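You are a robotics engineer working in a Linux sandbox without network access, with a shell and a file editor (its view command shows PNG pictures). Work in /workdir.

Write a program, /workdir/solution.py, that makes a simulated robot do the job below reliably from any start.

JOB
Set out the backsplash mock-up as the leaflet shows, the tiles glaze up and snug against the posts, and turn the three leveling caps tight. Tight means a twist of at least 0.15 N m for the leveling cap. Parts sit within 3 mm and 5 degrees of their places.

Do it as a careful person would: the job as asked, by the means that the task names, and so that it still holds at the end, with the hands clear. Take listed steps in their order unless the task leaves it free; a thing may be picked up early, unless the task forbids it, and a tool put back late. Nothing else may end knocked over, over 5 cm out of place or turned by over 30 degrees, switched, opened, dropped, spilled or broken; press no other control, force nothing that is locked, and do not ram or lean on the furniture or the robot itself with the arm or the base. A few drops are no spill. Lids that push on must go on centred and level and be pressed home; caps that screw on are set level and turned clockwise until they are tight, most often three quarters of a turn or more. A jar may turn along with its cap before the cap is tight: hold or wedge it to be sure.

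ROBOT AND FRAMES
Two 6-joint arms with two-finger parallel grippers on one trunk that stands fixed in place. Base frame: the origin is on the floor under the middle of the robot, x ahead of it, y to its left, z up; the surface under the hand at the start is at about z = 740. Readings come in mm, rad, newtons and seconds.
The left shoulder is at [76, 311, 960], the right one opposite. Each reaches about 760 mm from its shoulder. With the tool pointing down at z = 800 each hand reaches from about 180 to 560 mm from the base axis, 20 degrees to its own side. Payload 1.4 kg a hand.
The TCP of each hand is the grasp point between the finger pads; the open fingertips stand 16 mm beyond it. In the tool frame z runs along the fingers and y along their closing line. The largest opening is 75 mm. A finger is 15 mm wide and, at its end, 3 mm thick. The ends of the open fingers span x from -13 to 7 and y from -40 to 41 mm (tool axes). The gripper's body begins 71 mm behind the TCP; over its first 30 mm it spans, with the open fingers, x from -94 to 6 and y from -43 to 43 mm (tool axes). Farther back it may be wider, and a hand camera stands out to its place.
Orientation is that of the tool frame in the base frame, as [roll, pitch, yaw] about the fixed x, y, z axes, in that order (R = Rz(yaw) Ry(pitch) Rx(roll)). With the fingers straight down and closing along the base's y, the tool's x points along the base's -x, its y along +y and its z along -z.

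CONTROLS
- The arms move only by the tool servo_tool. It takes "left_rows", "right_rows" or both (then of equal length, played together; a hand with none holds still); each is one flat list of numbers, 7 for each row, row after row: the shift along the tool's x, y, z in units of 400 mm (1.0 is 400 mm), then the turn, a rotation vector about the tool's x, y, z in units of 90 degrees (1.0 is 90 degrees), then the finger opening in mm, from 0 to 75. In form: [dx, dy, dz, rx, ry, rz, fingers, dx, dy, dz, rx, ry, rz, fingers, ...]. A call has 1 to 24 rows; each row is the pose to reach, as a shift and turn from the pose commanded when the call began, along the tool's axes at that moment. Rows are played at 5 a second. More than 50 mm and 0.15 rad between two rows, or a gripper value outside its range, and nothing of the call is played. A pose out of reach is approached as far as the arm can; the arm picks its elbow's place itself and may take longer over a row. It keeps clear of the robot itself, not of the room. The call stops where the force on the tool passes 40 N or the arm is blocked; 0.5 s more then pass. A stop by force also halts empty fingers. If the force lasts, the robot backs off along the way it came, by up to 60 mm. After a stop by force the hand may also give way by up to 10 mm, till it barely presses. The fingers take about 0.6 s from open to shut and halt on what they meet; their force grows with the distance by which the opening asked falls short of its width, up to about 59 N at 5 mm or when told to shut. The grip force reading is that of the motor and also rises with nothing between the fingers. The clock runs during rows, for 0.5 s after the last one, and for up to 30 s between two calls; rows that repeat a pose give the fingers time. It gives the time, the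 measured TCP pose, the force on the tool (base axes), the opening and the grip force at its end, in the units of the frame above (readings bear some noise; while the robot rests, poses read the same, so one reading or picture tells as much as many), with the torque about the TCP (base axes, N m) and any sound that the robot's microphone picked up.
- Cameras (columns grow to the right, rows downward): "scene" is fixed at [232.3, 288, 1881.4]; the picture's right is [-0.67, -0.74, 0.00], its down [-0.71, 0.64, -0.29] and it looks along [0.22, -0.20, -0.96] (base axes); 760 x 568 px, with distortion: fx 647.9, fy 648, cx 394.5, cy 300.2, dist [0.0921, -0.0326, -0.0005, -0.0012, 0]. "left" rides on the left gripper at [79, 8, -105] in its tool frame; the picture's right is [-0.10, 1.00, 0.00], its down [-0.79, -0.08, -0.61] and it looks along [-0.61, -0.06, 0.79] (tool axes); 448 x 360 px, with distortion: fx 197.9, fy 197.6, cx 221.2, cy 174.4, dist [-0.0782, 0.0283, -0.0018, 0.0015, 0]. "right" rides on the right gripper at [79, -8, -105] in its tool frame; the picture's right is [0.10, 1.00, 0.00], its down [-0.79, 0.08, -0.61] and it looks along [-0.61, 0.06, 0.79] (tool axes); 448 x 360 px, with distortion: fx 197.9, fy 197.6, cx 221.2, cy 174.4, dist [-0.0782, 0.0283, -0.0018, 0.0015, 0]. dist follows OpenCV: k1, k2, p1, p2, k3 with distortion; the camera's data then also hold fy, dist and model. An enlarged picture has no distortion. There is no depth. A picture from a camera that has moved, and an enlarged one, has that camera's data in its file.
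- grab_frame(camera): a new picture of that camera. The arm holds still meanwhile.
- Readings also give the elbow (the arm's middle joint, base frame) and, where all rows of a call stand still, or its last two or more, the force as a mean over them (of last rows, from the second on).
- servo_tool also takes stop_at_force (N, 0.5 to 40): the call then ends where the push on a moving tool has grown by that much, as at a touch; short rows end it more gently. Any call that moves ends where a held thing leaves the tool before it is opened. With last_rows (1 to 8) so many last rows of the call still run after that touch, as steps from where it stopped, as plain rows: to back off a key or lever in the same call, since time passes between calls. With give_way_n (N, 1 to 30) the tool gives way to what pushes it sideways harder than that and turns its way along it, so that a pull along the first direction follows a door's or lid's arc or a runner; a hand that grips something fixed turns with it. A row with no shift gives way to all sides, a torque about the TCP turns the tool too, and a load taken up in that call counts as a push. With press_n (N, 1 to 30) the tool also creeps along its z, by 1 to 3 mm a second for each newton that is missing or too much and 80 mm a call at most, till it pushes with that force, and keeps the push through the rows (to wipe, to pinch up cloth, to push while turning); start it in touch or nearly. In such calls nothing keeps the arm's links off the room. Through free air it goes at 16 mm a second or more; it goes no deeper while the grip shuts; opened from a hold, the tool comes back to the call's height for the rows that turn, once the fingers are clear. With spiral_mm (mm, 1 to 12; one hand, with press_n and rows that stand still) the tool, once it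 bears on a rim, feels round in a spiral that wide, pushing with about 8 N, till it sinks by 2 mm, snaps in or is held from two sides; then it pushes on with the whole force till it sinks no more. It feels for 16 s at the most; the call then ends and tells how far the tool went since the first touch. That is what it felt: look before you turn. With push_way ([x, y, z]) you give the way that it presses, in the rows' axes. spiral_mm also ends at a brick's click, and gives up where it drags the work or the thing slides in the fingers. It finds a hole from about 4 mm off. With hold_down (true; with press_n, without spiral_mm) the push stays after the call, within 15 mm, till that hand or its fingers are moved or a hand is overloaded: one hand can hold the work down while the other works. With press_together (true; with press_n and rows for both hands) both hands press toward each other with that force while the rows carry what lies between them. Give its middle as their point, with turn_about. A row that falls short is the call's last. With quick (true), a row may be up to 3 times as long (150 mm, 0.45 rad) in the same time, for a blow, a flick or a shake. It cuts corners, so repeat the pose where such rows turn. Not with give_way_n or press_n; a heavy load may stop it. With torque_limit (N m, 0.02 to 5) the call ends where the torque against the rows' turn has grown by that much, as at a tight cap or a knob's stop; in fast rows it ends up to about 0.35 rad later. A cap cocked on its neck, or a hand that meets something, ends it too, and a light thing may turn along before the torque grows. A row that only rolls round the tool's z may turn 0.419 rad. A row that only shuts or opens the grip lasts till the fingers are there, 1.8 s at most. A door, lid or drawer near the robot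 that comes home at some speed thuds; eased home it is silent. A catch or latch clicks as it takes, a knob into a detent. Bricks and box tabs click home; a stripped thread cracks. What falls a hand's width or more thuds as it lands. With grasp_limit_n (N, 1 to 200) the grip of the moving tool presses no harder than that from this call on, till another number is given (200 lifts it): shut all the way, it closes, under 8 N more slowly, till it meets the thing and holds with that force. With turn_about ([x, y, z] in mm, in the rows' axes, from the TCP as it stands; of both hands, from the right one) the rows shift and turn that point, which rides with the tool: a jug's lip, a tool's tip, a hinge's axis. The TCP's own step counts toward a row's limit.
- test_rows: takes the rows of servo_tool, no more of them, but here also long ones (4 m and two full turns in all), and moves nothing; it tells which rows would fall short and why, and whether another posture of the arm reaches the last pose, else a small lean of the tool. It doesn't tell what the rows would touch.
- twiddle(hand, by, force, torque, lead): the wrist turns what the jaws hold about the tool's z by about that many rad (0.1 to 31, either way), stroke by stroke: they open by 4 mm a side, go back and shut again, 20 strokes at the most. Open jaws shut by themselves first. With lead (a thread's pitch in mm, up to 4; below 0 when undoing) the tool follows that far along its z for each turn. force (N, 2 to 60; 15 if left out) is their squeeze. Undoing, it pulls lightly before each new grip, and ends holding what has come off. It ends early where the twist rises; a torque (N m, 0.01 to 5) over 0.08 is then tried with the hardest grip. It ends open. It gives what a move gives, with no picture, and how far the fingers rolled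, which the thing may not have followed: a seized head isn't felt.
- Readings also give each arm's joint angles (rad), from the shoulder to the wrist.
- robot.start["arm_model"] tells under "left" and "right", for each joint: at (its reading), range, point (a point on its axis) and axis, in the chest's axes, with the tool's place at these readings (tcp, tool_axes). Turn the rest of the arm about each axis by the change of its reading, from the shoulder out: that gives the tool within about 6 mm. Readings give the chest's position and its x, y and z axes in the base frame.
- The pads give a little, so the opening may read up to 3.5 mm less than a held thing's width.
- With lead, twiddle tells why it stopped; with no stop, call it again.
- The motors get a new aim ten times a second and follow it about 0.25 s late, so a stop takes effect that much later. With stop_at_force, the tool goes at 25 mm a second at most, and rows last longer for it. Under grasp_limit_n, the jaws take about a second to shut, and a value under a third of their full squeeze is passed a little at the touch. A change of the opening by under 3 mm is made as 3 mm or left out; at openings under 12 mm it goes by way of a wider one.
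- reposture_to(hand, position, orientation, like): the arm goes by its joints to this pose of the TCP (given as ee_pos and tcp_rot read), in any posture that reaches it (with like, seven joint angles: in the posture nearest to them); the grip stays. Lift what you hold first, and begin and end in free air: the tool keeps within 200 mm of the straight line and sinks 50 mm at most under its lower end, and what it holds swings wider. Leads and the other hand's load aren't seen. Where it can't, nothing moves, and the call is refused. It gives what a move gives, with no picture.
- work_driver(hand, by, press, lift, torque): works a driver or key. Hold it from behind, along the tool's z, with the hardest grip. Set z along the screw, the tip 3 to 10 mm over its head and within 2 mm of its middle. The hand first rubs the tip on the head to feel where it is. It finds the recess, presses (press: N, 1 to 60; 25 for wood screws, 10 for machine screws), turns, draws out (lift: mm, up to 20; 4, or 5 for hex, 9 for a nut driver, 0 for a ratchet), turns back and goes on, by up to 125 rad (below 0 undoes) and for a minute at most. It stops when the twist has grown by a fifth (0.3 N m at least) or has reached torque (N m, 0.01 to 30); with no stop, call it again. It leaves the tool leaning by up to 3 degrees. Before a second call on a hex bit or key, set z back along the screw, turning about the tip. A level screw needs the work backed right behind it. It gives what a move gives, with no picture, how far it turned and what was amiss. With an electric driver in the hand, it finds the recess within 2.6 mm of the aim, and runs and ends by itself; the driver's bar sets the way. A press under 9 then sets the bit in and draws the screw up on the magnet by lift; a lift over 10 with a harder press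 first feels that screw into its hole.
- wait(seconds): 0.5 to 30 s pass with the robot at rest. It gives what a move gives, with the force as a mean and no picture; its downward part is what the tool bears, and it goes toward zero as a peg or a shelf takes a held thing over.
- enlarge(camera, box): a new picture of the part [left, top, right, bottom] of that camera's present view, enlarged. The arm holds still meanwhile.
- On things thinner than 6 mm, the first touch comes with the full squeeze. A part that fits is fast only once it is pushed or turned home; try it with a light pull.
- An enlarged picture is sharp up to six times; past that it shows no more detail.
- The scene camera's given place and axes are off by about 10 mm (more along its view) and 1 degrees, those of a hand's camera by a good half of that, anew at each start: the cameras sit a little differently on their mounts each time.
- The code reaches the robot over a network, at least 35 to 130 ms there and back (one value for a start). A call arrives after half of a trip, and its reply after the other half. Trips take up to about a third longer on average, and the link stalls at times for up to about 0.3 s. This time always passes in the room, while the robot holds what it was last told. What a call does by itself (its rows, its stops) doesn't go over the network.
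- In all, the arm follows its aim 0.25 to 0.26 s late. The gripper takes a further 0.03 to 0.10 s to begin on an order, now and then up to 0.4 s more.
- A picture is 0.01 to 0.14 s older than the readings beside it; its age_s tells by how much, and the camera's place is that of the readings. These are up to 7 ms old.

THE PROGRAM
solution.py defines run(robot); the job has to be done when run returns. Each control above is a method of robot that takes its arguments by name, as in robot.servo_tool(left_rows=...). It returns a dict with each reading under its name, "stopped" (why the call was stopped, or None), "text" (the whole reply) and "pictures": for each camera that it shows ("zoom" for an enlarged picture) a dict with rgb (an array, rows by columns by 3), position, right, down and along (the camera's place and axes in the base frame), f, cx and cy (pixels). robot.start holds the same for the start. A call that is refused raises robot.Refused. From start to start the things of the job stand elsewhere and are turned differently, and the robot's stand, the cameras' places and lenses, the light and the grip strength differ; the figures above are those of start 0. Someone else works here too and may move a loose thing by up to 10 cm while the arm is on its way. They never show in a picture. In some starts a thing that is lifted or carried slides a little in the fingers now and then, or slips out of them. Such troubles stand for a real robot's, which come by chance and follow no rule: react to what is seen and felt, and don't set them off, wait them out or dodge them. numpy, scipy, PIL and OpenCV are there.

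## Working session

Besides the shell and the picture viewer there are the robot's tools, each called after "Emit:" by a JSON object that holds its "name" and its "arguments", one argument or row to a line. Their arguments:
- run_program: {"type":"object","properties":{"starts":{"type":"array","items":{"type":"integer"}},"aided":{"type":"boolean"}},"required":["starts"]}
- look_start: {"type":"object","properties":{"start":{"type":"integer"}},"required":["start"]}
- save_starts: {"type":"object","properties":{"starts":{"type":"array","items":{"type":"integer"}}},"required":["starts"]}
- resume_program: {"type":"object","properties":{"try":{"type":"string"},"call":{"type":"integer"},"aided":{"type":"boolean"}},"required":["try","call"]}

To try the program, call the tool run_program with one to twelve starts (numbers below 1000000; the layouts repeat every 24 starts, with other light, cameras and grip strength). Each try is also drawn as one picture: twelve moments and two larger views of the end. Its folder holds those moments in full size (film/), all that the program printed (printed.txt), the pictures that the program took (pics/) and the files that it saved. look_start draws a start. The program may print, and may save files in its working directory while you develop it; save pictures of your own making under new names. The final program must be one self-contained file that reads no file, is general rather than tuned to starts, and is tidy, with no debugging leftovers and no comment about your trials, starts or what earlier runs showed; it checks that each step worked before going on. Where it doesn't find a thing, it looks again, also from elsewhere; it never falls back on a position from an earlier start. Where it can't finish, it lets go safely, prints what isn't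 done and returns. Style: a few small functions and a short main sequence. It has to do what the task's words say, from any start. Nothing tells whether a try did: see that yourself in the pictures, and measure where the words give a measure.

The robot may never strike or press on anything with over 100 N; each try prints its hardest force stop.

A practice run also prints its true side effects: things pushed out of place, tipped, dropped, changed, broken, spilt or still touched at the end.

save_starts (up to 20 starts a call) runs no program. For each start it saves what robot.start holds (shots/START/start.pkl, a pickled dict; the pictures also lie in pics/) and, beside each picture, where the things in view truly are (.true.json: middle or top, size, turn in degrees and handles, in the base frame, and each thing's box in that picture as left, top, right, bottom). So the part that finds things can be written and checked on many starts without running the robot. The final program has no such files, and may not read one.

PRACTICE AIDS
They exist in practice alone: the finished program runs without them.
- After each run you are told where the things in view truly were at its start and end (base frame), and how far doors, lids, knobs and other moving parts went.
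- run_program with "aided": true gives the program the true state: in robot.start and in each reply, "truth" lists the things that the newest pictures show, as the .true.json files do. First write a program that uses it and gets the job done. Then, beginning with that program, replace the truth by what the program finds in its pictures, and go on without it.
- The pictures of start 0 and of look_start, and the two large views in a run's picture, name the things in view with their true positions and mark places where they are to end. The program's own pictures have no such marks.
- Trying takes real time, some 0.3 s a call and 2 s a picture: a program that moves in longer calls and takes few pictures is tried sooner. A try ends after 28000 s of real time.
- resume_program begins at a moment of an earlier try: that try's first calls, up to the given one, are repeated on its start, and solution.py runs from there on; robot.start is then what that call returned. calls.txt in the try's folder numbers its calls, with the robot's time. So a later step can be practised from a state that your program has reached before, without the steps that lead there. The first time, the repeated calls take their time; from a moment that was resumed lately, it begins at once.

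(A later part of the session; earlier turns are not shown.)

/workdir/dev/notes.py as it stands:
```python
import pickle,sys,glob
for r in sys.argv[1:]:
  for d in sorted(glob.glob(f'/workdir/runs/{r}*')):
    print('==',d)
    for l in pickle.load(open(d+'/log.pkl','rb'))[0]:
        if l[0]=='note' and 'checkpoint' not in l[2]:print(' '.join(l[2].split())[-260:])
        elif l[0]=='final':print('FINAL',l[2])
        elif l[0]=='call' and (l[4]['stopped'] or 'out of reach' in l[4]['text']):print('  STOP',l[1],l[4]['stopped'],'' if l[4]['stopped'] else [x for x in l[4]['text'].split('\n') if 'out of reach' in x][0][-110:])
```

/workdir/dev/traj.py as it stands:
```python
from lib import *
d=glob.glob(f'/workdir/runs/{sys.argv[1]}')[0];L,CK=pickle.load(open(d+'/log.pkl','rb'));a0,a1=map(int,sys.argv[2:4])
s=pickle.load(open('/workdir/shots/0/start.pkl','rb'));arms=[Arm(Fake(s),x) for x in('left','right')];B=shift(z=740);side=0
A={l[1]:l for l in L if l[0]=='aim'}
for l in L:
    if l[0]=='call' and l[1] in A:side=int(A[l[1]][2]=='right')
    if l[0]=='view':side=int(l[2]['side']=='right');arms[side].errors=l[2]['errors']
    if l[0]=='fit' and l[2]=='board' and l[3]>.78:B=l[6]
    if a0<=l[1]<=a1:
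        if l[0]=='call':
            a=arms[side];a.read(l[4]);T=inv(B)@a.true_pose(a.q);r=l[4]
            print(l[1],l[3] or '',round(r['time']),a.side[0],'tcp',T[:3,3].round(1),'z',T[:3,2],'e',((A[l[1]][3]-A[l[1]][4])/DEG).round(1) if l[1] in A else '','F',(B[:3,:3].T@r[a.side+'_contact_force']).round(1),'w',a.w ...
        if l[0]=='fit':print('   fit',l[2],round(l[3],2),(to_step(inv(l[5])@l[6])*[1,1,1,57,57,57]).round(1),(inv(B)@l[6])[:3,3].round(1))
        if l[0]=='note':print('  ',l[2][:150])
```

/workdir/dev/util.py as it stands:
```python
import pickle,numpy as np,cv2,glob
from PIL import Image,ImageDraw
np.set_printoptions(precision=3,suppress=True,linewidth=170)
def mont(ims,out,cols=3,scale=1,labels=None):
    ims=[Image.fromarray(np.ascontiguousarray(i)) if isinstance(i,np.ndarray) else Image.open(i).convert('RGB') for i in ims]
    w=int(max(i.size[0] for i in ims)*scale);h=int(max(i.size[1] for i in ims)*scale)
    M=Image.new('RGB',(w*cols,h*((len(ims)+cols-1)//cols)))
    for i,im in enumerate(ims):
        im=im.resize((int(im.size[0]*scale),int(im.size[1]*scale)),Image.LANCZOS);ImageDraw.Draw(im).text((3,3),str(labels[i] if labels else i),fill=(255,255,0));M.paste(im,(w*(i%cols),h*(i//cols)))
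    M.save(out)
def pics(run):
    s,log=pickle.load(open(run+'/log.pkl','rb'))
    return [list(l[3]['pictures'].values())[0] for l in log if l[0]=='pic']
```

```bash
cd /workdir/dev; cat nt.sh; W=190 ./nt.sh 035 | grep -v "inspect\|checkpoint\|pick teal\|pick half\|pick cream" | cut -c1-190 | head -220
```

```text
#!/bin/bash
# short notes: hides the routine lines
python3 /workdir/dev/notes.py "$@" | grep -vE "pick (teal|cream|cap|trim|spacer).* c [01]\.[0-9]* lean [0-9]* w" | cut -c1-${W:-330}
== /workdir/runs/035_start3
[68 t127] boletetetetecrhahatrspspcacacabl
[153 t296] drag teal tile r to [ 460.4 -146. ] got [ 463. -157.2]
  STOP 169 stopped in row 5 (right hand): the held thing left the tool; the commanded pose is now the measured one 
[169 t324] TROUBLE the half tile is not in the fingers
[174 t330] examine half tile True [ 536.5 -555.1] vs exp [ 29. 19.5 -26.4]
[182 t349] held [0.76, 0.78] [ 0. 0. -0. -0. -0. 0.]
[203 t382] drag half tile r to [ 288.4 -197.8] got [ 289.2 -199.3]
[229 t436] drag half tile r to [ 568.8 -573.5] got [ 558.6 -576.3]
[232 t442] examine half tile True [ 566.9 -578.3] vs exp [-2.7 8.2 -1.2]
[288 t558] drag half tile r to [ 529.3 -123.4] got [ 525.9 -127. ]
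[307 t604] held [0.97] [ 0.9 -0.4 -2. -0. 0.1 0.4]
[326 t628] push [0 1] [('r', 60)]
[337 t644] push [1. 0.] [('r', 21)]
[353 t683] drag teal tile l to [547.8 253.1] got [536.1 256.4]
[355 t688] examine teal tile True [543.5 256.7] vs exp [ 0.6 -7.4 -0. ]
[405 t772] push [0 1] [('r', 58)]
[417 t788] push [1. 0.] [('r', 32)]
[433 t828] drag teal tile l to [511.1 99.2] got [503.5 98.9]
[435 t832] examine teal tile True [508.9 95.9] vs exp [ 3.3 -5.2 -0.3]
[445 t857] held [0.94] [ 0.7 -0.5 -2.6 -0. 0.4 0.3]
[467 t888] push [0 1] [('r', 61)]
[479 t905] push [-1. 0.] [('r', 15)]
[489 t922] push [-1. 0.] [('r', 14)]
[503 t948] push [-1. 0.] [('r', 21)]
[522 t995] find_joint [-55.2 -51.3]
[529 t1005] lower_into -1.11 [-51.7 -30.9 11.1] [ 0.1 0.7 -0.1]
[533 t1006] find_joint [-55.1 -51.3]
[546 t1022] lower_into 3.21 [-54.5 -29.7 6.8] [-0.1 0.6 -0.1]
[565 t1048] find_joint [49.4 55.7]
[575 t1060] lower_into 3.29 [ 51.6 -29.1 6.7] [0.6 0.4 0.1]
[588 t1079] ends True [ 1.5 1.5 -1.5 0.1 -0. 0.4] true-me [ 3.3 -0.6 -0.4 -0.3 0. ]
[599 t1105] drag trim r to [664.1 -26.3] got [657.2 -15.5]
[603 t1112] ends True [ 1.5 -1.7 -0.7 0.6 -0.1 0.2] true-me [ 1.2 0.1 -2.1 -0.3 0. ]
[603 t1112] examine trim True [663.4 -17.9] vs exp [-2.1 -6.3 0.5]
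[607 t1126] TROUBLE the trim is not where it was
[613 t1142] ends True [-4.7 3. -1.6 0.3 -0.1 0.1] true-me [ 0.3 3.3 -1.2 -0.1 0. ]
[617 t1155] TROUBLE the trim is not where it was
[623 t1170] ends True [-5. 3.6 -2.1 0.2 -0.1 0.5] true-me [ 0.7 2.7 -0.7 -0.3 0. ]
[635 t1203] drag trim l to [670.5 99.6] got [672.4 109.8]
[639 t1208] ends True [-0. -0.2 0.1 -0. 0. 0. ] true-me [-4.9 -0. -4.6 1.1 0. ]
[650 t1236] drag trim l to [540.2 198.6] got [534. 202.4]
[654 t1244] ends True [ 1.5 0.1 0.1 -0. -0. -0. ] true-me [-5.6 -2.2 -3.9 0.3 0. ]
[654 t1244] examine trim True [540.8 202.2] vs exp [ 0.2 -6.7 0.3]
[662 t1262] pick trim l c 2.00 lean 5 stage w 13.30 [-0.1 0. -0.3 0. 0. 0. ]
[673 t1289] ends True [-0.6 0.7 0.4 0. 0.1 -0. ] true-me [-1.3 0.5 -3.4 -0.1 0. ]
[725 t1399] ends True [0. 0.7 0.4] [ 0. 0.8 -0.3] true-me [-0.3 0. -0.1 -0. 0. ]
[748 t1447] lower_into 8.73 [-4.3 -0. 25.2] [-0.2 1.5 -0.4]
[754 t1462] plan_turning 0.75 right 16 lean 0
  STOP 832 stopped in row 24 (right hand): the held thing left the tool; the commanded pose is now the measured one 
[841 t1690] tighten 12.0/11 10.8/10 9.7/9 9.1/8 7.1/6 5.9/5 4.2/4 3.6/3 2.3/1 f 0.7/0 f 0.6/0 T true 0.00 74.00 0
[859 t1727] lower_into 7.36 [-108.6 -1. 26.6] [-0.2 2. 1.3]
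[865 t1743] plan_turning 0.75 right 16 lean 0
  STOP 942 stopped in row 7 (right hand): the torque grew by the amount asked; the commanded pose is now the measured one 
[951 t1960] tighten 12.0/11 10.6/10 9.3/9 7.7/8 6.9/6 5.5/5 4.4/4 3.1/3 1.6/1 f 0.8/0 f 0.0/0 T true 0.00 -16.00 0
[972 t1998] lower_into 8.92 [103.7 0.2 25.1] [0.3 0.4 0.4]
[978 t2014] plan_turning 0.95 right 16 lean 10
[1063 t2236] tighten 12.0/11 11.8/10 10.4/9 9.5/8 8.0/6 6.7/5 5.3/4 3.9/3 3.9/1 2.1/0 f 1.4/0 T true 0.00 -104.00 0
FINAL te 0.2,-0.5,z0,1 | te 0.4,-0.2,z0,1 | ha -0.4,-2.0,z0,1 | ha 0.0,1.5,z0,2 | cr -0.4,-0.1,z0,0 | te -1.1,-2.4,z0,0 | te 1.9,0.6,z0,0 | sp -0.8,-2.6,z2,1 | sp 1.8,1.0,z2,3 | tr 0.6,0.5,z
== /workdir/runs/035_start4
[70 t127] boletetetetecrhahahatrspspcacacabl
[117 t228] held [0.83] [ 1.6 0.3 -0.1 -0.2 -0.3 0.2]
[145 t292] examine half tile False [ 530. -101.] vs exp [0. 0. 0.]
[167 t338] look_again []
[236 t475] held [0.9] [ 2.1 0.3 -0.7 -0.1 -0.3 0.2]
[255 t502] push [0 1] [('r', 63)]
[268 t521] push [-1. 0.] [('r', 20)]
[301 t580] push [0 1] [('l', 63)]
[312 t597] push [1. 0.] [('l', 23)]
[326 t622] push [0 1] [('r', 22)]
[341 t655] held [0.94] [ 2.2 -0.2 -0.2 0.3 -0.2 0.2]
[369 t709] push [0 1] [('r', 62)]
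[379 t723] push [-1. 0.] [('r', 19)]
[386 t741] examine spacer True [ 453. -373.2] vs exp [ 12.5 0. -60.1]
[386 t741] plan_righting spacer 3.90 tilt 106 to 30
[399 t771] find_joint [49.1 55.1]
[404 t778] lower_into 3.64 [ 51.7 -30.4 6.4] [-0.4 0.4 0.1]
[413 t789] plan_righting spacer 3.90 tilt 106 to 30
[421 t804] pick spacer r c 3.90 lean 61 stage w 19.00 [-1.3 0. -0.1 0. -0.5 -0. ]
[436 t840] pick spacer r c 2.84 lean 25 w 17.00 [-1.1 0. -0.8 0. -0.2 0. ]
[440 t844] find_joint [-54.2 -49.7]
[446 t852] lower_into 6.62 [-50.8 -33. 3.3] [-0.9 -0.4 -0.1]
[460 t873] ends True [-1.1 1.7 0.6 -0.7 -0.1 0. ] true-me [-1.8 -0. -2.6 -0.7 0. ]
[472 t900] drag trim r to [ 632.5 -310.7] got [ 629.3 -307.6]
[476 t906] ends True [ 0.2 -1.5 -0.4 0.3 0. -0.5] true-me [-0.3 -2.6 -1.3 0.3 0. ]
[476 t906] examine trim True [ 635.6 -301.2] vs exp [ 5.9 -6.7 0.7]
[488 t934] pick trim r c 2.38 lean 13 w 13.20 [ 1.1 -0. 1.2 0. 0. 0. ]
[510 t969] ends True [328.8 2.2 -3.7] [-331.2 0.8 -1.3] true-me [ 0.4 -1.7 2.5 -0.2 0. ]
[516 t978] ends True [328.3 2. -3.5] [-331.7 1. -1.6] true-me [ 0.9 -1.7 2.5 -0.2 0. ]
[522 t986] ends True [328.2 2.1 -3.5] [-331.7 1.1 -1.7] true-me [ 0.9 -1.8 2.6 -0.2 0. ]
[522 t986] TROUBLE the trim is out of reach
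[522 t986] TROUBLE the trim is out of reach
[522 t986] TROUBLE the trim is out of reach
[522 t986] TROUBLE the trim is out of reach
[522 t986] TROUBLE the trim is out of reach
[522 t986] TROUBLE the trim is out of reach
[522 t986] TROUBLE the trim is out of reach
FINAL te 0.0,-0.4,z0,0 | te 0.3,-0.1,z0,-1 | ha -0.4,0.2,z0,0 | ha -0.2,-1.7,z0,-1 | cr -0.1,-0.3,z0,0 | te -1.4,0.4,z0,0 | te 0.2,-1.0,z0,0 | sp 0.4,-1.7,z2,-1 | sp -1.0,-0.5,z2,0 | tr -0.8
== /workdir/runs/035_start6
[68 t126] boletetetetecrhahatrspspcacacabl
[84 t162] held [0.93] [-0.7 -0.2 -2.3 -0.1 0.8 -0.2]
[109 t209] drag teal tile l to [480.5 125.2] got [475.8 125.5]
  STOP 224 stopped in row 5 (left hand): the held thing left the tool; the commanded pose is now the measured one 
[224 t450] TROUBLE the cream tile is not in the fingers
[229 t458] examine cream tile True [466.5 377. ] vs exp [38.2 5.9 7.1]
[256 t505] push [0 1] [('l', 65)]
[288 t561] push [0 1] [('l', 62)]
[300 t578] push [1. 0.] [('l', 23)]
[339 t637] push [0 1] [('l', 60)]
[357 t671] push [-1. 0.] [('r', 27)]
[378 t721] find_joint [49.7 53.6]
[393 t743] lower_into 5.62 [ 53.7 -31.9 4.3] [-1.3 -0.5 0.1]
[414 t773] find_joint [-55.4 -50.2]
[423 t786] lower_into 6.09 [-51.8 -31.7 3.8] [-1.1 -0.1 0.1]
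[438 t812] ends True [-0.6 0.4 0.1 -0.2 -0.1 -0.3] true-me [-3. 0.9 -0.6 0.9 0. ]
[440 t819] TROUBLE the trim is not where it was
[444 t827] ends True [ 0. -0.3 0. -0.1 -0. -0.3] true-me [-2.7 0.7 -0.5 0.8 0. ]
[454 t850] drag trim l to [649.3 71.6] got [647. 78.]
[458 t858] ends True [-0.3 -0.3 0.5 -0.2 -0.1 -0. ] true-me [-2.1 0.2 -1.1 -0.2 0. ]
[470 t885] drag trim l to [650.2 114.2] got [648.3 123. ]
[474 t893] ends True [-2. 1.3 -0.2 -0.3 -0. -0.2] true-me [-3.4 0.5 -0.4 1. 0. ]
[474 t893] examine trim True [651.7 116.9] vs exp [-6.2 -3.3 0.2]
[483 t912] drag trim l to [637.2 130.7] got [632.9 132.6]
[487 t920] ends True [ 0.3 0.1 -0.4 0.1 0. -0.2] true-me [-2.4 -0.4 -0.2 0.3 0. ]
[500 t946] pick trim l c 3.09 lean 46 w 13.00 [-0.6 0. -0.7 0. -0. 0. ]
[528 t998] ends True [328.2 1.4 -2.4] [-331.7 -3.2 5.7] true-me [ 1.6 -2.1 -1.7 0.2 2. ]
[536 t1018] ends True [328.2 1.1 -1.8] [-331.7 -3.9 6.5] true-me [ 1.6 -1.6 -2.3 0.1 2. ]
[544 t1038] ends True [328.3 1.1 -1.9] [-331.6 -3.6 6. ] true-me [ 1.6 -1.8 -2. 0.2 2. ]
  STOP 555 stopped in row 4 (left hand): the held thing left the tool; the commanded pose is now the measured one 
[555 t1065] TROUBLE the trim is not in the fingers
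[569 t1102] ends False [ 0. 0. 0. 0. 0. -0.] true-me [-0.4 5.5 4.8 0.2 90. ]
[578 t1119] ends False [ 0. 0. 0. -0. -0. 0.] true-me [-0.6 3.1 3.1 0.6 90. ]
[579 t1119] examine trim False [343.6 69.7] vs exp [ 0.3 52.7 -0.8]
[601 t1160] look_again [('trim', array([346., 72.]))]
[610 t1186] ends False [ 0. -0. 0. 0. -0. 0.] true-me [ 1.6 2.9 5.5 0.6 90. ]
[615 t1194] ends True [-0.1 -0.4 0.9 -0.5 -0.1 0.1] true-me [ 1.9 2.8 -2.5 -0. 90. ]
[617 t1199] TROUBLE the trim is not where it was
[625 t1217] ends False [ 0. 0. 0. -0. 0. 0.] true-me [ 1.7 4.2 5.2 0.5 90. ]
[630 t1226] ends True [-0.6 0.3 0.3 -0.3 -0. -0. ] true-me [ 1.2 3.7 -2.6 0.1 90. ]
[632 t1230] TROUBLE the trim is not where it was
[640 t1248] ends False [ 0. -0. 0. 0. -0. 0.] true-me [ 1.1 3.7 4.3 0.4 90. ]
[645 t1257] ends True [-1.9 1.2 -0.4 -0.3 -0. -0.5] true-me [ 0.7 3.8 -2.3 0.3 90. ]
[647 t1262] TROUBLE the trim is not where it was
[655 t1279] ends False [-0. 0. 0. 0. -0. -0.] true-me [ 0.6 4.3 4.6 0.4 90. ]
[660 t1288] ends True [-0.6 0.4 0.3 -0.4 -0. -0.1] true-me [ 1.6 3.4 -2.7 0.2 90. ]
[662 t1293] TROUBLE the trim is not where it was
[670 t1311] ends False [-0. -0. 0. -0. -0. -0.] true-me [ 1.6 4.4 4.9 0.4 90. ]
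[675 t1320] ends True [-0.3 0. 0.1 -0.1 0. -0. ] true-me [ 2.1 2.9 -2.2 -0. 90. ]
[677 t1325] TROUBLE the trim is not where it was
FINAL te -0.5,0.1,z0,0 | te -0.5,0.3,z0,0 | ha -0.8,-0.5,z0,0 | ha -0.3,0.9,z0,0 | cr -0.5,-0.2,z0,0 | te -1.5,-1.4,z0,0 | te 0.6,1.0,z0,0 | sp -0.3,-1.1,z2,0 | sp 0.2,-0.9,z2,0 | tr -- | ca
== /workdir/runs/035_start7
[69 t129] boletetetetecrhahatrspspcacacabl
[85 t164] held [0.75, 0.61] [-0. 0. 0. -0. -0. -0.]
[111 t212] drag teal tile l to [498. -38.4] got [492.9 -36.4]
[177 t346] drag half tile l to [494.5 35.3] got [491. 35.7]
[193 t386] drag half tile r to [ 614.7 -442.8] got [ 607.9 -449.1]
[255 t501] push [0 1] [('r', 71)]
[267 t517] push [-1. 0.] [('r', 21)]
[287 t563] held [0.81] [ 2.8 -0.6 2.8 -0. -0.3 -0.1]
[308 t590] push [0 1] [('l', 75)]
[321 t619] TROUBLE the teal tile is not to be seen in its place
[323 t622] examine teal tile True [422.1 9.3] vs exp [-0.3 22.3 -0. ]
[334 t646] held [0.75, 0.78] [0. 0. 0. 0. 0. 0.]
[353 t673] push [0 1] [('l', 59)]
[364 t689] push [1. 0.] [('l', 25)]
[378 t719] drag teal tile l to [552. 249.2] got [545.9 251.9]
[380 t724] examine teal tile True [553.3 249.5] vs exp [-1.8 -7.6 21.2]
[412 t784] push [0 1] [('r', 52)]
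[431 t829] find_joint [48.6 54.6]
[439 t839] lower_into 5.25 [ 52.3 -32.6 4.7] [-0.5 -0.3 0. ]
[469 t892] TROUBLE the right hand does not come to rest where it should
[472 t896] TROUBLE the spacer is not where it was
[478 t911] TROUBLE the spacer is not where it was
[492 t942] pick spacer r c 2.64 lean 40 w 16.70 [-0.2 0. 0.4 0. -0. 0. ]
[496 t951] held [0.81] [ 0.1 -0.4 -1.8 -0.5 0. 0. ]
[498 t951] find_joint [-55.8 -51. ]
[505 t960] lower_into -0.31 [-54.7 -29.6 10.3] [-0. 0.3 0.6]
[509 t962] find_joint [-55.5 -50.8]
[516 t973] lower_into 5.48 [-51.9 -32.8 4.5] [-1.1 -0.4 0.2]
[529 t990] ends True [ 2.3 0.9 -1.1 0.3 -0.1 0.3] true-me [-0.5 -1.2 0.5 -0.1 0. ]
[537 t1006] pick trim r c 2.20 lean 37 w 13.10 [ 0.1 -0. 0.8 0. -0.1 0. ]
[559 t1046] ends True [330.8 1.5 -0.6] [-329.1 -4.9 7.2] true-me [-0.3 -1.5 -3.3 -0.1 2. ]
[567 t1066] ends True [330.7 1.7 -1.1] [-329.1 -5.2 7.5] true-me [-0.2 -1.5 -3.2 -0.2 2. ]
[575 t1086] ends True [330.9 1.9 -1.4] [-329. -5.1 7.3] true-me [-0.4 -1.6 -3. -0.2 2. ]
[608 t1158] ends True [331.2 2.3 -3. ] [-328.8 1.7 -2.6] true-me [-0.4 -2.2 2.8 -0.1 0. ]
[616 t1177] ends True [331.3 2. -2.5] [-328.7 1.6 -2.3] true-me [-0.5 -2. 2.4 -0.1 0. ]
[624 t1198] ends True [331.1 2.1 -2.6] [-328.9 1.6 -2.4] true-me [-0.3 -2. 2.5 -0.1 0. ]
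[624 t1198] TROUBLE the trim is out of reach
[624 t1198] TROUBLE the trim is out of reach
[624 t1198] TROUBLE the trim is out of reach
[624 t1198] TROUBLE the trim is out of reach
[624 t1198] TROUBLE the trim is out of reach
[624 t1198] TROUBLE the trim is out of reach
FINAL te -0.3,-0.1,z0,0 | te 0.0,0.6,z0,0 | ha 0.3,-0.7,z0,0 | ha 0.5,1.2,z0,0 | cr -1.0,-1.2,z0,1 | te -1.2,-0.9,z0,0 | te 1.4,0.4,z0,0 | sp -1.2,-3.4,z2,1 | sp 0.7,-0.8,z2,-1 | tr 0.8,-0.2
```

```bash
cd /workdir/dev; W=260 ./nt.sh 035 | grep "==\|inspect spacer\|FINAL\|lower_into\|inspect teal tile \[-*\s*105" | cut -c1-260 | awk '/==/{print;n=0;next} /lower_into/{f=1} {if(f)print} /FINAL/{f=0}'
```

```text
== /workdir/runs/035_start3
[529 t1005] lower_into -1.11 [-51.7 -30.9 11.1] [ 0.1 0.7 -0.1]
[546 t1022] lower_into 3.21 [-54.5 -29.7 6.8] [-0.1 0.6 -0.1]
[552 t1032] inspect teal tile [-105. -27.] [-1.3 -0.5 0.4 -0.1] true-me [ 0.1 -0.6 -0.4 0.1 0. ]
[555 t1034] inspect spacer [-52. -30.] [-0.1 -1.3 -0. 0.1] true-me [-1.4 -0.1 0.3 0.9 0. ]
[575 t1060] lower_into 3.29 [ 51.6 -29.1 6.7] [0.6 0.4 0.1]
[581 t1070] inspect teal tile [105. -27.] [ 1.2 -0.4 0.1 0.1] true-me [-0.9 1.3 -0.1 0.9 0. ]
[584 t1072] inspect spacer [ 52. -30.] [ 1.1 0.7 -0. 1.5] true-me [-0.3 0.6 0.3 1.5 0. ]
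[748 t1447] lower_into 8.73 [-4.3 -0. 25.2] [-0.2 1.5 -0.4]
[859 t1727] lower_into 7.36 [-108.6 -1. 26.6] [-0.2 2. 1.3]
[972 t1998] lower_into 8.92 [103.7 0.2 25.1] [0.3 0.4 0.4]
FINAL te 0.2,-0.5,z0,1 | te 0.4,-0.2,z0,1 | ha -0.4,-2.0,z0,1 | ha 0.0,1.5,z0,2 | cr -0.4,-0.1,z0,0 | te -1.1,-2.4,z0,0 | te 1.9,0.6,z0,0 | sp -0.8,-2.6,z2,1 | sp 1.8,1.0,z2,3 | tr 0.6,0.5,z0,0 | ca 0.0,0.0,z10 | ca 0.6,-1.5,z10 | ca 0.1,0.3,z10
== /workdir/runs/035_start4
[404 t778] lower_into 3.64 [ 51.7 -30.4 6.4] [-0.4 0.4 0.1]
[410 t787] inspect teal tile [105. -27.] [ 0.2 -0.9 -0.2 -0.6] true-me [-0.5 -1.1 0.2 -0.4 0. ]
[413 t789] inspect spacer [ 52. -30.] [-1.1 0.2 0. -0.2] true-me [ 0.1 -0.7 0.3 -0.8 0. ]
[446 t852] lower_into 6.62 [-50.8 -33. 3.3] [-0.9 -0.4 -0.1]
[453 t864] inspect teal tile [-105. -27.] [ 0. -0. 0. 0.3] true-me [-0.9 0.4 -0. -0.3 0. ]
[456 t867] inspect spacer [-52. -30.] [ 0. -1.6 -0.1 -0.2] true-me [ 0.4 -0.1 0.4 -0.8 0. ]
FINAL te 0.0,-0.4,z0,0 | te 0.3,-0.1,z0,-1 | ha -0.4,0.2,z0,0 | ha -0.2,-1.7,z0,-1 | cr -0.1,-0.3,z0,0 | te -1.4,0.4,z0,0 | te 0.2,-1.0,z0,0 | sp 0.4,-1.7,z2,-1 | sp -1.0,-0.5,z2,0 | tr -0.8,-0.2,z0,0 | ca -- | ca -- | ca --
== /workdir/runs/035_start6
[393 t743] lower_into 5.62 [ 53.7 -31.9 4.3] [-1.3 -0.5 0.1]
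[399 t750] inspect teal tile [105. -27.] [-0. 0.2 -0.1 -0.1] true-me [0. 0.8 0.1 0.1 0. ]
[402 t752] inspect spacer [ 52. -30.] [-0.5 -1.4 -0.1 -0.9] true-me [0.6 0.5 0.4 0.9 0. ]
[423 t786] lower_into 6.09 [-51.8 -31.7 3.8] [-1.1 -0.1 0.1]
[431 t804] inspect teal tile [-105. -27.] [-0.6 0.3 -0.1 -0.2] true-me [-0.3 -1.7 0.1 0.2 0. ]
[434 t806] inspect spacer [-52. -30.] [ 0.2 0.3 0.1 -0.1] true-me [-0.4 -1.4 0.2 0.1 0. ]
FINAL te -0.5,0.1,z0,0 | te -0.5,0.3,z0,0 | ha -0.8,-0.5,z0,0 | ha -0.3,0.9,z0,0 | cr -0.5,-0.2,z0,0 | te -1.5,-1.4,z0,0 | te 0.6,1.0,z0,0 | sp -0.3,-1.1,z2,0 | sp 0.2,-0.9,z2,0 | tr -- | ca -- | ca -- | ca --
== /workdir/runs/035_start7
[439 t839] lower_into 5.25 [ 52.3 -32.6 4.7] [-0.5 -0.3 0. ]
[445 t846] inspect teal tile [105. -27.] [ 0.3 0.3 -0. -0.4] true-me [0.5 0.1 0. 0.4 0. ]
[448 t849] inspect spacer [ 52. -30.] [ 0.3 -1.8 0.1 -0.3] true-me [0.4 0. 0.2 0.3 0. ]
[505 t960] lower_into -0.31 [-54.7 -29.6 10.3] [-0. 0.3 0.6]
[516 t973] lower_into 5.48 [-51.9 -32.8 4.5] [-1.1 -0.4 0.2]
[522 t981] inspect teal tile [-105. -27.] [-0.8 0.2 -0. -0.1] true-me [ 0.2 -1.1 0. 0.1 0. ]
[525 t984] inspect spacer [-52. -30.] [-0.8 -1.6 -0.1 0.3] true-me [ 0.7 -0.8 0.4 -0.3 0. ]
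FINAL te -0.3,-0.1,z0,0 | te 0.0,0.6,z0,0 | ha 0.3,-0.7,z0,0 | ha 0.5,1.2,z0,0 | cr -1.0,-1.2,z0,1 | te -1.2,-0.9,z0,0 | te 1.4,0.4,z0,0 | sp -1.2,-3.4,z2,1 | sp 0.7,-0.8,z2,-1 | tr 0.8,-0.2,z0,0 | ca -- | ca -- | ca --
```

```bash
cd /workdir/dev; cat src/40_vision.py; cat tl.py ov.py
```

```text
# ---------------------------------------------------------------- pictures and edge fitting

PICTURE = np.array([448, 360])


class View:
    """A picture from a hand camera, enlarged round a point if one is given."""

    def __init__(self, arm, point=None, zoom=1.0):
        self.arm, self.q, self.sense, self.width = arm, arm.q, arm.sense, arm.width
        half = PICTURE / zoom / 2
        middle = half
        if point is not None:
            x, y, z = carry(inv(self.pose), [point])[0]
            camera = arm.robot.start['pictures'][arm.side]
            middle = np.array([camera['cx'], camera['cy']]) + camera['f'] * np.array([x, y]) / max(z, 1)
        middle = np.clip(middle, half, PICTURE - half)
        crop = np.append(middle - half, middle + half).round().astype(int).tolist()
        picture = arm.robot.enlarge(camera=arm.side, box=crop)['pictures']['zoom']
        self.rgb = picture['rgb'].astype(np.float32)
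        self.f, self.centre = picture['f'], np.array([picture['cx'], picture['cy']])

    @property
    def tool(self):
        return self.arm.true_pose(self.q, self.sense)

    @property
    def pose(self):
        return self.tool @ self.arm.camera

    def pixels(self, points):
        """Where points given in the camera's frame show."""
        return self.centre + self.f * points[..., :2] / np.maximum(points[..., 2:], 1)

    def shows(self, points, others=(), margin=2.0, hidden_by=1.0):
        """Which points given in the camera's frame are in the picture with nothing in front."""
        pixels = self.pixels(points)
        seen = np.all((pixels > 3) & (pixels < PICTURE - 4), 1) & (points[:, 2] > 20)
        starts = points * (1 - 4 / norm(points, axis=1, keepdims=True))
        screens = [(self.arm.camera, finger_solids(self.width) + HAND_BODY, margin)]
        screens += [(inv(thing.pose) @ self.pose, thing.solids, hidden_by) for thing in others]
        for camera, solids, grown in screens:
            for solid in solids:
                seen[seen] = ~solid.hides(carry(camera, starts[seen]), camera[:3, 3], grown)
        return seen


def sample_lines(ends, spacing):
    """Points along lines, the direction at each, and the number of its line."""
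    way = ends[:, 1] - ends[:, 0]
    counts = np.ceil(norm(way, axis=1) / spacing).astype(int)
    line = np.repeat(np.arange(len(ends)), counts)
    share = np.concatenate([(np.arange(count) + 0.5) / count for count in counts])
    return ends[line, 0] + share[:, None] * way[line], way[line] / norm(way[line], axis=1, keepdims=True), line


def outline(solids, eye, spacing):
    """Points on the silhouette of solids, with directions that have the inside on their left."""
    found = []
    for solid in solids:
        facing = ((eye - solid.edges[:, :1]) * solid.edges[:, 2:]).sum(2) > 0
        rim = solid.edges[facing[:, 0] != facing[:, 1]]
        points, ways, _ = sample_lines(rim[:, :2], spacing)
        ways *= np.sign((np.cross(ways, points - eye) * (solid.corners.mean(0) - points)).sum(1))[:, None]
        free = np.ones(len(points), bool)
        for other in solids:
            if other is not solid:
                free &= ~other.hides(2 * points - eye, eye, 0.2)
        found.append(np.hstack([points, ways])[free])
    return np.hsplit(np.vstack(found), 2)


def trace_edges(view, image, points, ways, radius, thin):
    """Looks across each expected edge, or thin dark line, for the real one."""
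    pixels = view.pixels(points)
    along = view.pixels(points + 0.2 * ways) - pixels
    along /= norm(along, axis=1, keepdims=True) + 1e-9
    inward = np.column_stack([along[:, 1], -along[:, 0]])
    step = max(0.25, radius / 16)
    offsets = np.arange(-radius - 12 * step, radius + 12.5 * step, step)
    profile = 0
    for aside in (-1.5, 0, 1.5):
        spots = ((pixels + aside * along)[:, None] + offsets[:, None] * inward[:, None]).astype(np.float32)
        profile = profile + cv2.remap(image, spots, None, cv2.INTER_CUBIC, borderMode=cv2.BORDER_REPLICATE) / 3
    response = np.where(thin[:, None], 40 * gaussian_filter1d(profile, 3.5, order=2), 10 * gaussian_filter1d(profile, 3.5, order=1))
    peak = (response * np.exp(-0.5 * (offsets / radius) ** 2))[:, 12:-12].argmax(1) + 12
    rows = np.arange(len(peak))
    for _ in range(3):
        peak += np.sign(response[rows, peak + 1] - response[rows, peak - 1]).astype(int) * (
            np.maximum(response[rows, peak + 1], response[rows, peak - 1]) > response[rows, peak])
    before, strength, after = (response[rows, peak + k] for k in (-1, 0, 1))
    bend = np.minimum(before - 2 * strength + after, -1e-9)
    found = offsets[peak] + step * np.clip((before - after) / (2 * bend), -1, 1)
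    return pixels + found[:, None] * inward, inward, strength


def pixel_rates(view, points, normals, pivot):
    """How fast points move along image normals when they shift and turn with `pivot`."""
    pull = np.column_stack([normals, -(normals * points[:, :2]).sum(1) / points[:, 2]]) * view.f / points[:, 2:]
    return np.hstack([pull @ pivot[:3, :3], np.cross(points - pivot[:3, 3], pull) @ pivot[:3, :3]])


FOCUS = shift(z=130)


def sight_edges(view, kind, seen, offset, others, radius, scale):
    """Points on the outline of a shape that sits at `offset` in the frame `seen`, and where the picture has them."""
    power, tint, solids = LOOKS[kind]
    points, ways = outline(solids, inv(seen @ offset)[:3, 3], max(0.7, 3.5 / scale))
    thin = np.zeros(len(points), bool)
    if kind == 'board' and radius < 7 * scale:
        marks = sample_lines(PRINTED_LINES, 3.5 / scale)
        points, ways = np.vstack([points, marks[0]]), np.vstack([ways, marks[1]])
        thin = np.append(thin, np.ones(len(marks[0]), bool))
    points, ways = carry(offset, points), ways @ offset[:3, :3].T
    keep = view.shows(carry(seen, points), others, 2.0 + 0.3 * radius / scale, 3.0 if kind == 'board' else 0.3)
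    if keep.sum() < 12:
        return None
    points, ways, thin = points[keep], ways[keep], thin[keep]
    image = (((view.rgb + 10) / 120) ** power - 1) @ np.float32(tint) / power
    goals, normals, strength = trace_edges(view, image, carry(seen, points), ways @ seen[:3, :3].T, radius, thin)
    trust = np.clip(strength / np.where(thin, 0.04, 0.12), 0, 1) ** 2 * np.where(thin | (kind != 'board'), 1, 0.3)
    return points, ways, thin, goals, normals, strength, trust


class Fit:
    """The pose in which a shape's outline matches a picture best.

    `spread` tells how far the guess may be off, as shifts and turns in the frame `pivot`.
    `landmarks` are things that are fixed to the shape.
    """

    def __init__(self, view, kind, guess, spread, pivot=None, others=(), search=6.0, landmarks=()):
        self.view = view
        camera = view.pose
        pivot = inv(camera) @ (flat(guess, guess[2, 3]) if pivot is None else pivot)
        lever = inv(pivot) @ inv(camera) @ guess
        step, self.seen, self.score = np.zeros(6), pivot @ lever, 0.0
        scale = view.f / max(abs(self.seen[2, 3] if kind != 'board' else norm(inv(self.seen)[2, 3]) * 1.2), 60)
        finest = max(1.5, 0.7 * scale)
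        for radius in [r for r in search * scale * 0.6 ** np.arange(8) if r > finest] + [finest, finest]:
            sights = [sight_edges(view, part.kind, self.seen, inv(guess) @ part.pose, others, radius, scale)
                      for part in [Thing(kind, guess), *landmarks]]
            if not sights[0]:
                return
            points, ways, thin, goals, normals, strength, trust = map(np.concatenate, zip(*filter(None, sights)))
            for k in range(6):
                placed = carry(self.seen, points)
                miss = ((goals - view.pixels(placed)) * normals).sum(1)
                sigma = max(0.3 * finest, 0.5 * radius * 0.75 ** k)
                weight = trust / (1 + (miss / sigma) ** 2 / 2) ** 2 / sigma ** 2 / 4
                rates = pixel_rates(view, placed, normals, pivot @ shift(*step[:3]))
                stiffness = np.diag(1 / np.square(spread))
                step += np.linalg.solve(rates.T * weight @ rates + stiffness, rates.T @ (weight * miss) - stiffness @ step)
                self.seen = pivot @ to_pose(step) @ lever
        rates = pixel_rates(view, placed, normals, FOCUS)
        self.information = rates.T * weight @ rates
        self.hits = (np.abs(miss) < finest) & (strength > np.where(thin, 0.015, 0.05))
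        side = np.round(np.arctan2(ways[:, 1], ways[:, 0]) / (90 * DEG)) % 4 + 4 * thin
        side[len(sights[0][0]):] = -1
        merit = self.hits * (1 - 0.3 * np.abs(miss) / finest)
        self.score = float(np.mean([merit[side == k].mean() for k in range(8) if (side == k).sum() > 4] or 0))
        self.points = points

    @property
    def pose(self):
        return self.view.pose @ self.seen


def best_fit(view, kind, guesses, *args, enough=0.88, **options):
    """Tries the guesses in turn until one gives a clear match."""
    fits = []
    for guess in guesses:
        fits.append(Fit(view, kind, guess, *args, **options))
        if fits[-1].score > enough:
            break
    return max(fits, key=lambda fit: fit.score)


def around(pose, pitch, rings):
    """Guesses on a level grid round a pose, the nearest first."""
    x, y = grid(*[pitch * np.arange(-rings, rings + 1)] * 2)
    order = np.argsort(np.hypot(x, y))
    return shift(x[order], y[order]) @ pose


def face(x, y, z):
    return box((-x, x), (-y, y), (z - 0.05, z))


# How each thing stands out: a power and a mix of red, green and blue that is high inside, and its outline.
LOOKS = {
    'board': (2.0, (0, 0.25, 0.5), [face(184.7, 79.7, 0)]),
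    'teal tile': (1.5, (-0.7, 0.7, 0.7), [face(49.8, 24.8, 9.9)]),
    'cream tile': (3.0, (0.25, 0.25, 0), [face(49.8, 24.8, 9.9)]),
    'half tile': (3.0, (0.25, 0.25, 0), [face(23.8, 24.8, 9.9)]),
    'trim': (3.0, (0, 0.25, 0.25), [face(173.9, 6.87, 11)]),
    'spacer': (1.0, (0, 1, -1), SHAPES['spacer']),
    'cap': (1.0, (1, -1, 0), SHAPES['cap']),
}

import pickle,sys,glob
L=pickle.load(open(glob.glob(f'/workdir/runs/{sys.argv[1]}')[0]+'/log.pkl','rb'))[0];a,b=map(int,sys.argv[2:4]);last=None
for l in L:
    if l[0]=='truth' and a<=l[1]<=b:
        x=[(t['centre'],t['yaw'],t['tilt']) for t in l[2] if sys.argv[4] in t['name']]
        if x!=last:print(l[1],x)
        last=x
import pickle,sys,glob,cv2,numpy as np
from util import mont
d=glob.glob(f'/workdir/runs/{sys.argv[1]}')[0];L=pickle.load(open(d+'/log.pkl','rb'))[0]
views=[l[1] for l in L if l[0]=='view'];first=views[0];files=sorted(glob.glob(d+'/pics/*_zoom.png'),key=lambda f:int(f.split('/')[-1].split('_')[0]))[-len(views):]
ims=[];lab=[];k=2;sc=.7
for a in sys.argv[2:]:
    if '.' in a: sc=float(a);continue
    n=min(views,key=lambda v:abs(v-int(a)));im=cv2.cvtColor(cv2.imread(files[views.index(n)]),cv2.COLOR_BGR2RGB);im=cv2.resize(im,None,fx=k,fy=k,interpolation=cv2.INTER_CUBIC);t=str(n)
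    F=[l for l in L if l[0]=='fit' and l[1]==n and l[7] is not None]
    for kind in {l[2] for l in F}:
        G=[l for l in F if l[2]==kind]
        for l in (G if len(G)<4 else [max(G,key=lambda l:l[3])]):
            t+=f' {kind} {l[3]:.2f}'
            for p,h in zip(l[7],l[8]):cv2.circle(im,tuple(np.int32((p+.5)*k)),1,(0,255,0) if h else (255,0,255),-1)
    ims.append(im);lab.append(t);print(t)
mont(ims,'/tmp/m.png',3 if len(ims)!=4 and sc<.75 else 2 if sc>.55 else 4,sc,lab)
```

```bash
cd /workdir/dev; python3 ov.py 035_start3 607 617 623 .7 >/dev/null; cp /tmp/m.png /tmp/a.png; python3 ov.py 035_start6 440 617 615 .7; cp /tmp/m.png /tmp/b.png; python3 - <<'E'
import cv2,numpy as np
a=cv2.imread('/tmp/a.png');b=cv2.imread('/tmp/b.png');cv2.imwrite('/tmp/m.png',np.vstack([a,b]))
E
python3 tl.py 035_start6 495 560 trim; python3 tl.py 035_start7 535 625 trim
```

```text
440 trim 0.69
617 trim 0.49
615 trim 0.96
503 [([395.0, 75.0, 792.0], -88.0, 0)]
506 [([410.0, 97.0, 869.0], -29.0, 22)]
508 [([393.0, 74.0, 790.0], -89.0, 1)]
515 [([400.0, 72.0, 784.0], -88.0, 1)]
523 [([397.0, 72.0, 774.0], -88.0, 2)]
557 [([348.0, 73.0, 747.0], -89.0, 90)]
540 [([423.0, -91.0, 793.0], -86.0, 1)]
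541 [([423.0, -91.0, 793.0], -85.0, 1)]
547 [([425.0, -88.0, 782.0], -85.0, 0)]
554 [([423.0, -88.0, 774.0], -85.0, 2)]
586 [([422.0, -89.0, 787.0], -85.0, 3)]
591 [([422.0, -90.0, 780.0], -86.0, 3)]
603 [([426.0, -88.0, 769.0], -86.0, 0)]
```

View /tmp/m.png

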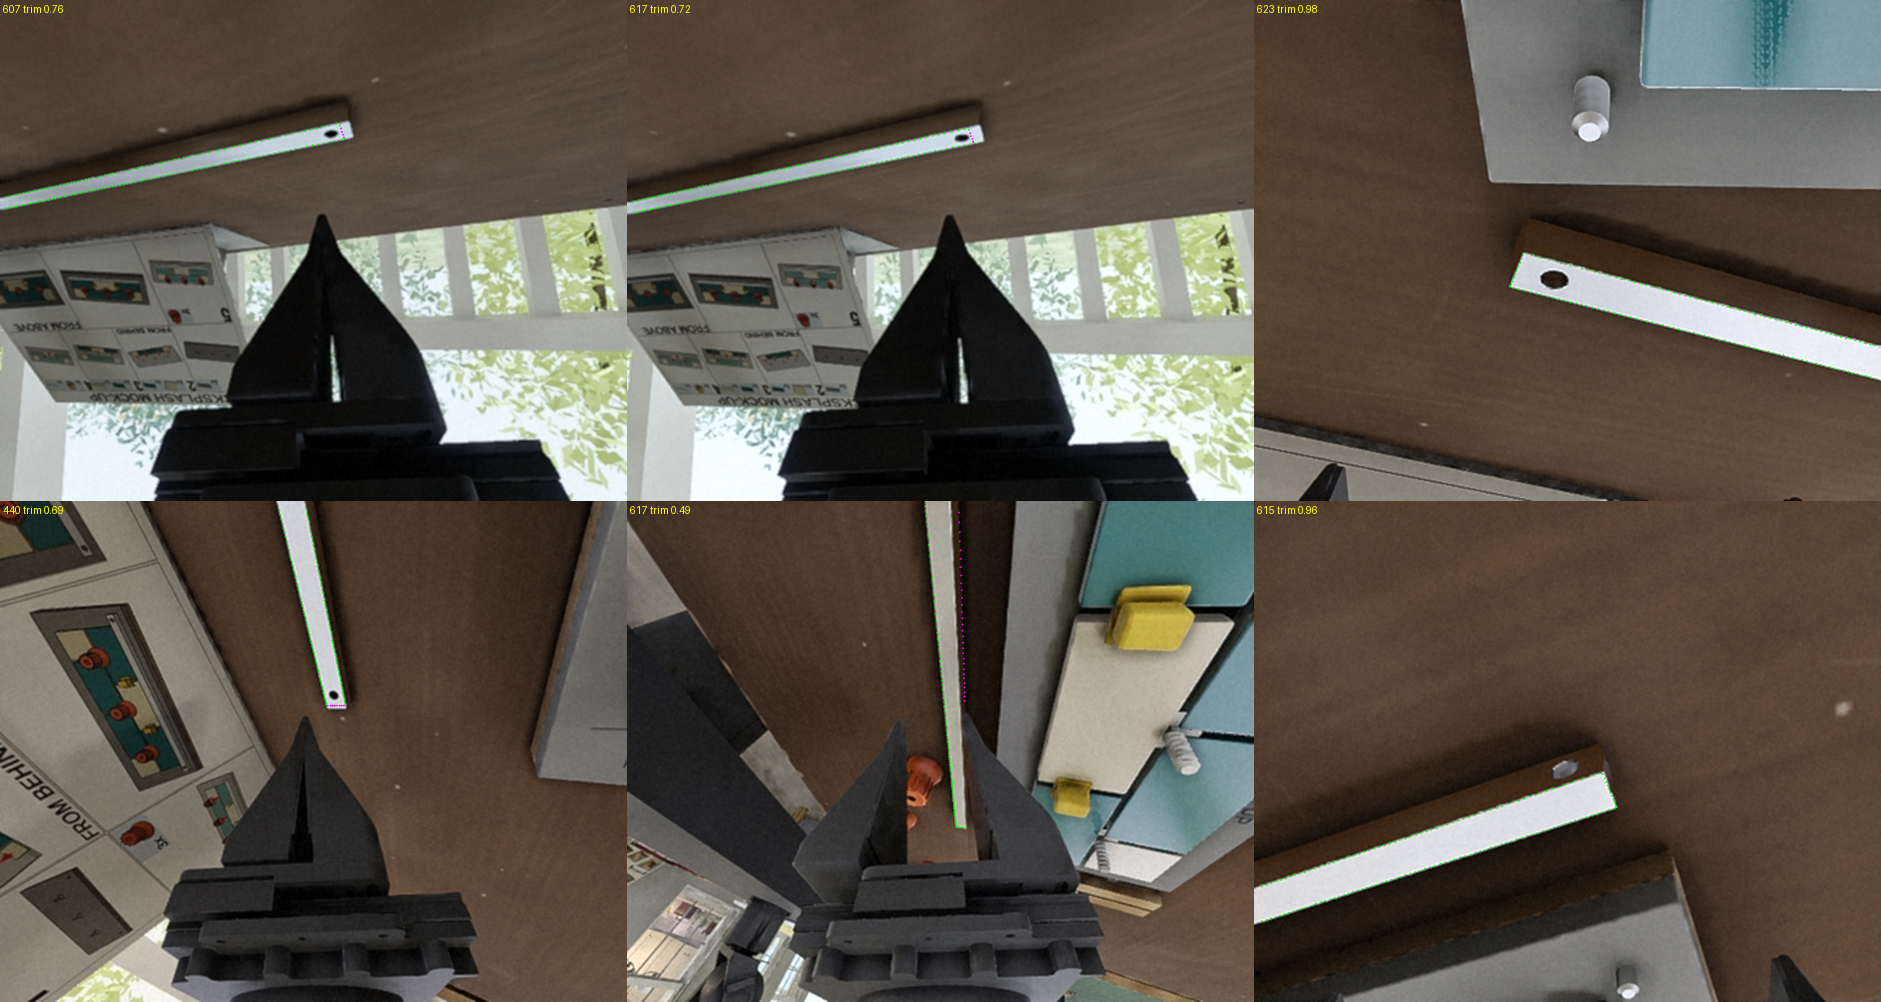

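```bash
cd /workdir/dev; python3 traj.py 035_start7 296 309 | cut -c1-200; python3 tl.py 035_start7 285 325 teal | cut -c1-250; python3 ov.py 035_start7 295 302 310 450 472 478 .7; python3 notes.py 035_start7 | awk -F'[][ ]' '$2>=285 && $2<=325' | cut -c1-200
```

```text
296  573 l tcp [-107.3  -48.8   49.8] z [ 0.1  -0.02 -0.99] e [ 0.  -0.1  0.1 -0.2  0.  -0. ] F [ 1.7  1.7 -0.5] w 60.2 q [-0.7   0.95 -0.49  1.06 -0.06  0.74] 
297  577 l tcp [-102.2  -38.8   63. ] z [ 0.1   0.1  -0.99] e [-0.1 -0.1  0.1 -0.2  0.1 -0.1] F [-1.2 -1.9 -0.1] w 75.0 q [-0.65  0.96 -0.56  1.04  0.02 -0.06] 
   fit board 0.93 [-0.8  0.5  0.5 -0.  -0.1  0.1] [ 0. -0.  0.]
   fit teal tile 0.92 [-2.4 -0.2 -0.2  0.1  0.1  0.1] [-105.9  -47.3   -0.2]
   [299 t577] inspect teal tile [-105.  -27.] [ -1.3 -20.5  -0.2   0.1] true-me [ 0.4  0.3  0.2 -0.1  0. ]
300  581 l tcp [-109.5  -84.9   63.9] z [-0.   -0.01 -1.  ] e [-0.2  0.1 -0.1 -0.4  0.1  0.2] F [-7.7 -6.5  0. ] w 0.0 q [-0.78  0.88 -0.41  1.11  0.02  0.66] 
   fit board 0.92 [-0.4 -1.  -0.9 -0.2  0.   0.1] [-0. -0.  0.]
302  584 l tcp [-110.6  -84.    16.7] z [-0.01 -0.01 -1.  ] e [-0.3 -0.2 -0.2 -0.1  0.1 -0.1] F [ 0.7 -0.3 -0.4] w 0.0 q [-0.77  0.95 -0.33  0.97  0.02  0.66] 
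303  585 l tcp [-108.9  -84.4   15.2] z [ 0.   -0.01 -1.  ] e [-0.2 -0.2 -0.3  0.3 -0.1  0.1] F [-0.9 -1.  -0.9] w 0.0 q [-0.77  0.95 -0.33  0.96  0.01  0.66] 
   fit board 0.91 [-0.4  1.3  1.1 -0.1 -0.1  0. ] [0. 0. 0.]
305  586 l tcp [-109.1 -110.    17.4] z [-0.01 -0.09 -1.  ] e [ 1.  -0.  -0.3 -3.8  2.9  1. ] F [ 3.4 -3.3  1.6] w 62.7 q [-0.79  0.95 -0.33  1.03 -0.04  0.64] 
306  587 l tcp [-109.3 -114.3   18.9] z [-0.01 -0.11 -0.99] e [ 1.1  0.  -0.1 -4.8  3.7  1.2] F [ 3.  -3.5  2.2] w 74.1 q [-0.8   0.95 -0.33  1.05 -0.06  0.64] 
307  588 l tcp [-110.  -109.2   18.3] z [-0.01 -0.09 -1.  ] e [ 0.8  0.1 -0.3 -3.9  2.9  1.2] F [-0.1 -5.2  1.8] w 62.7 q [-0.79  0.95 -0.33  1.03 -0.04  0.64] 
308  590 l tcp [-109.7 -109.3   47.1] z [-0.01 -0.09 -1.  ] e [-0.   0.  -0.3  0.4  0.2  0.1] F [-0.2 -0.1  0.1] w 63.1 q [-0.79  0.9  -0.37  1.11 -0.05  0.64] 
   [308 t590] push [0 1] [('l', 75)]
309  594 l tcp [-101.3  -20.3   63.9] z [ 0.14  0.16 -0.98] e [ 0.  -0.4  1.  -0.6  0.  -0. ] F [-5.1 -6.1 -1.4] w 75.0 q [-0.63  0.94 -0.53  0.95  0.02 -0.06] 
287 [([516.0, -133.0, 769.0], 94.0, 0), ([427.0, 22.0, 792.0], -85.0, 1), ([647.0, 229.0, 745.0], -93.0, 0), ([507.0, -29.0, 769.0], -85.0, 0)]
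290 [([516.0, -133.0, 769.0], 94.0, 0), ([427.0, 22.0, 770.0], -85.0, 1), ([647.0, 229.0, 745.0], -93.0, 0), ([507.0, -29.0, 769.0], -85.0, 0)]
298 [([516.0, -133.0, 769.0], 94.0, 0), ([429.0, 18.0, 769.0], -85.0, 0), ([647.0, 229.0, 745.0], -93.0, 0), ([507.0, -29.0, 769.0], -85.0, 0)]
310 [([517.0, -133.0, 769.0], 94.0, 0), ([430.0, 18.0, 769.0], -86.0, 0), ([647.0, 229.0, 745.0], -93.0, 0), ([509.0, -29.0, 769.0], -86.0, 0)]
298 board 0.93
301 board 0.92
310 board 0.96
451 spacer 0.82
472 spacer 0.68
478 spacer 0.74
[287 t563] held [0.81] [ 2.8 -0.6 2.8 -0. -0.3 -0.1]
[299 t577] inspect teal tile [-105. -27.] [ -1.3 -20.5 -0.2 0.1] true-me [ 0.4 0.3 0.2 -0.1 0. ]
[308 t590] push [0 1] [('l', 75)]
[321 t619] TROUBLE the teal tile is not to be seen in its place
[323 t622] examine teal tile True [422.1 9.3] vs exp [-0.3 22.3 -0. ]
```

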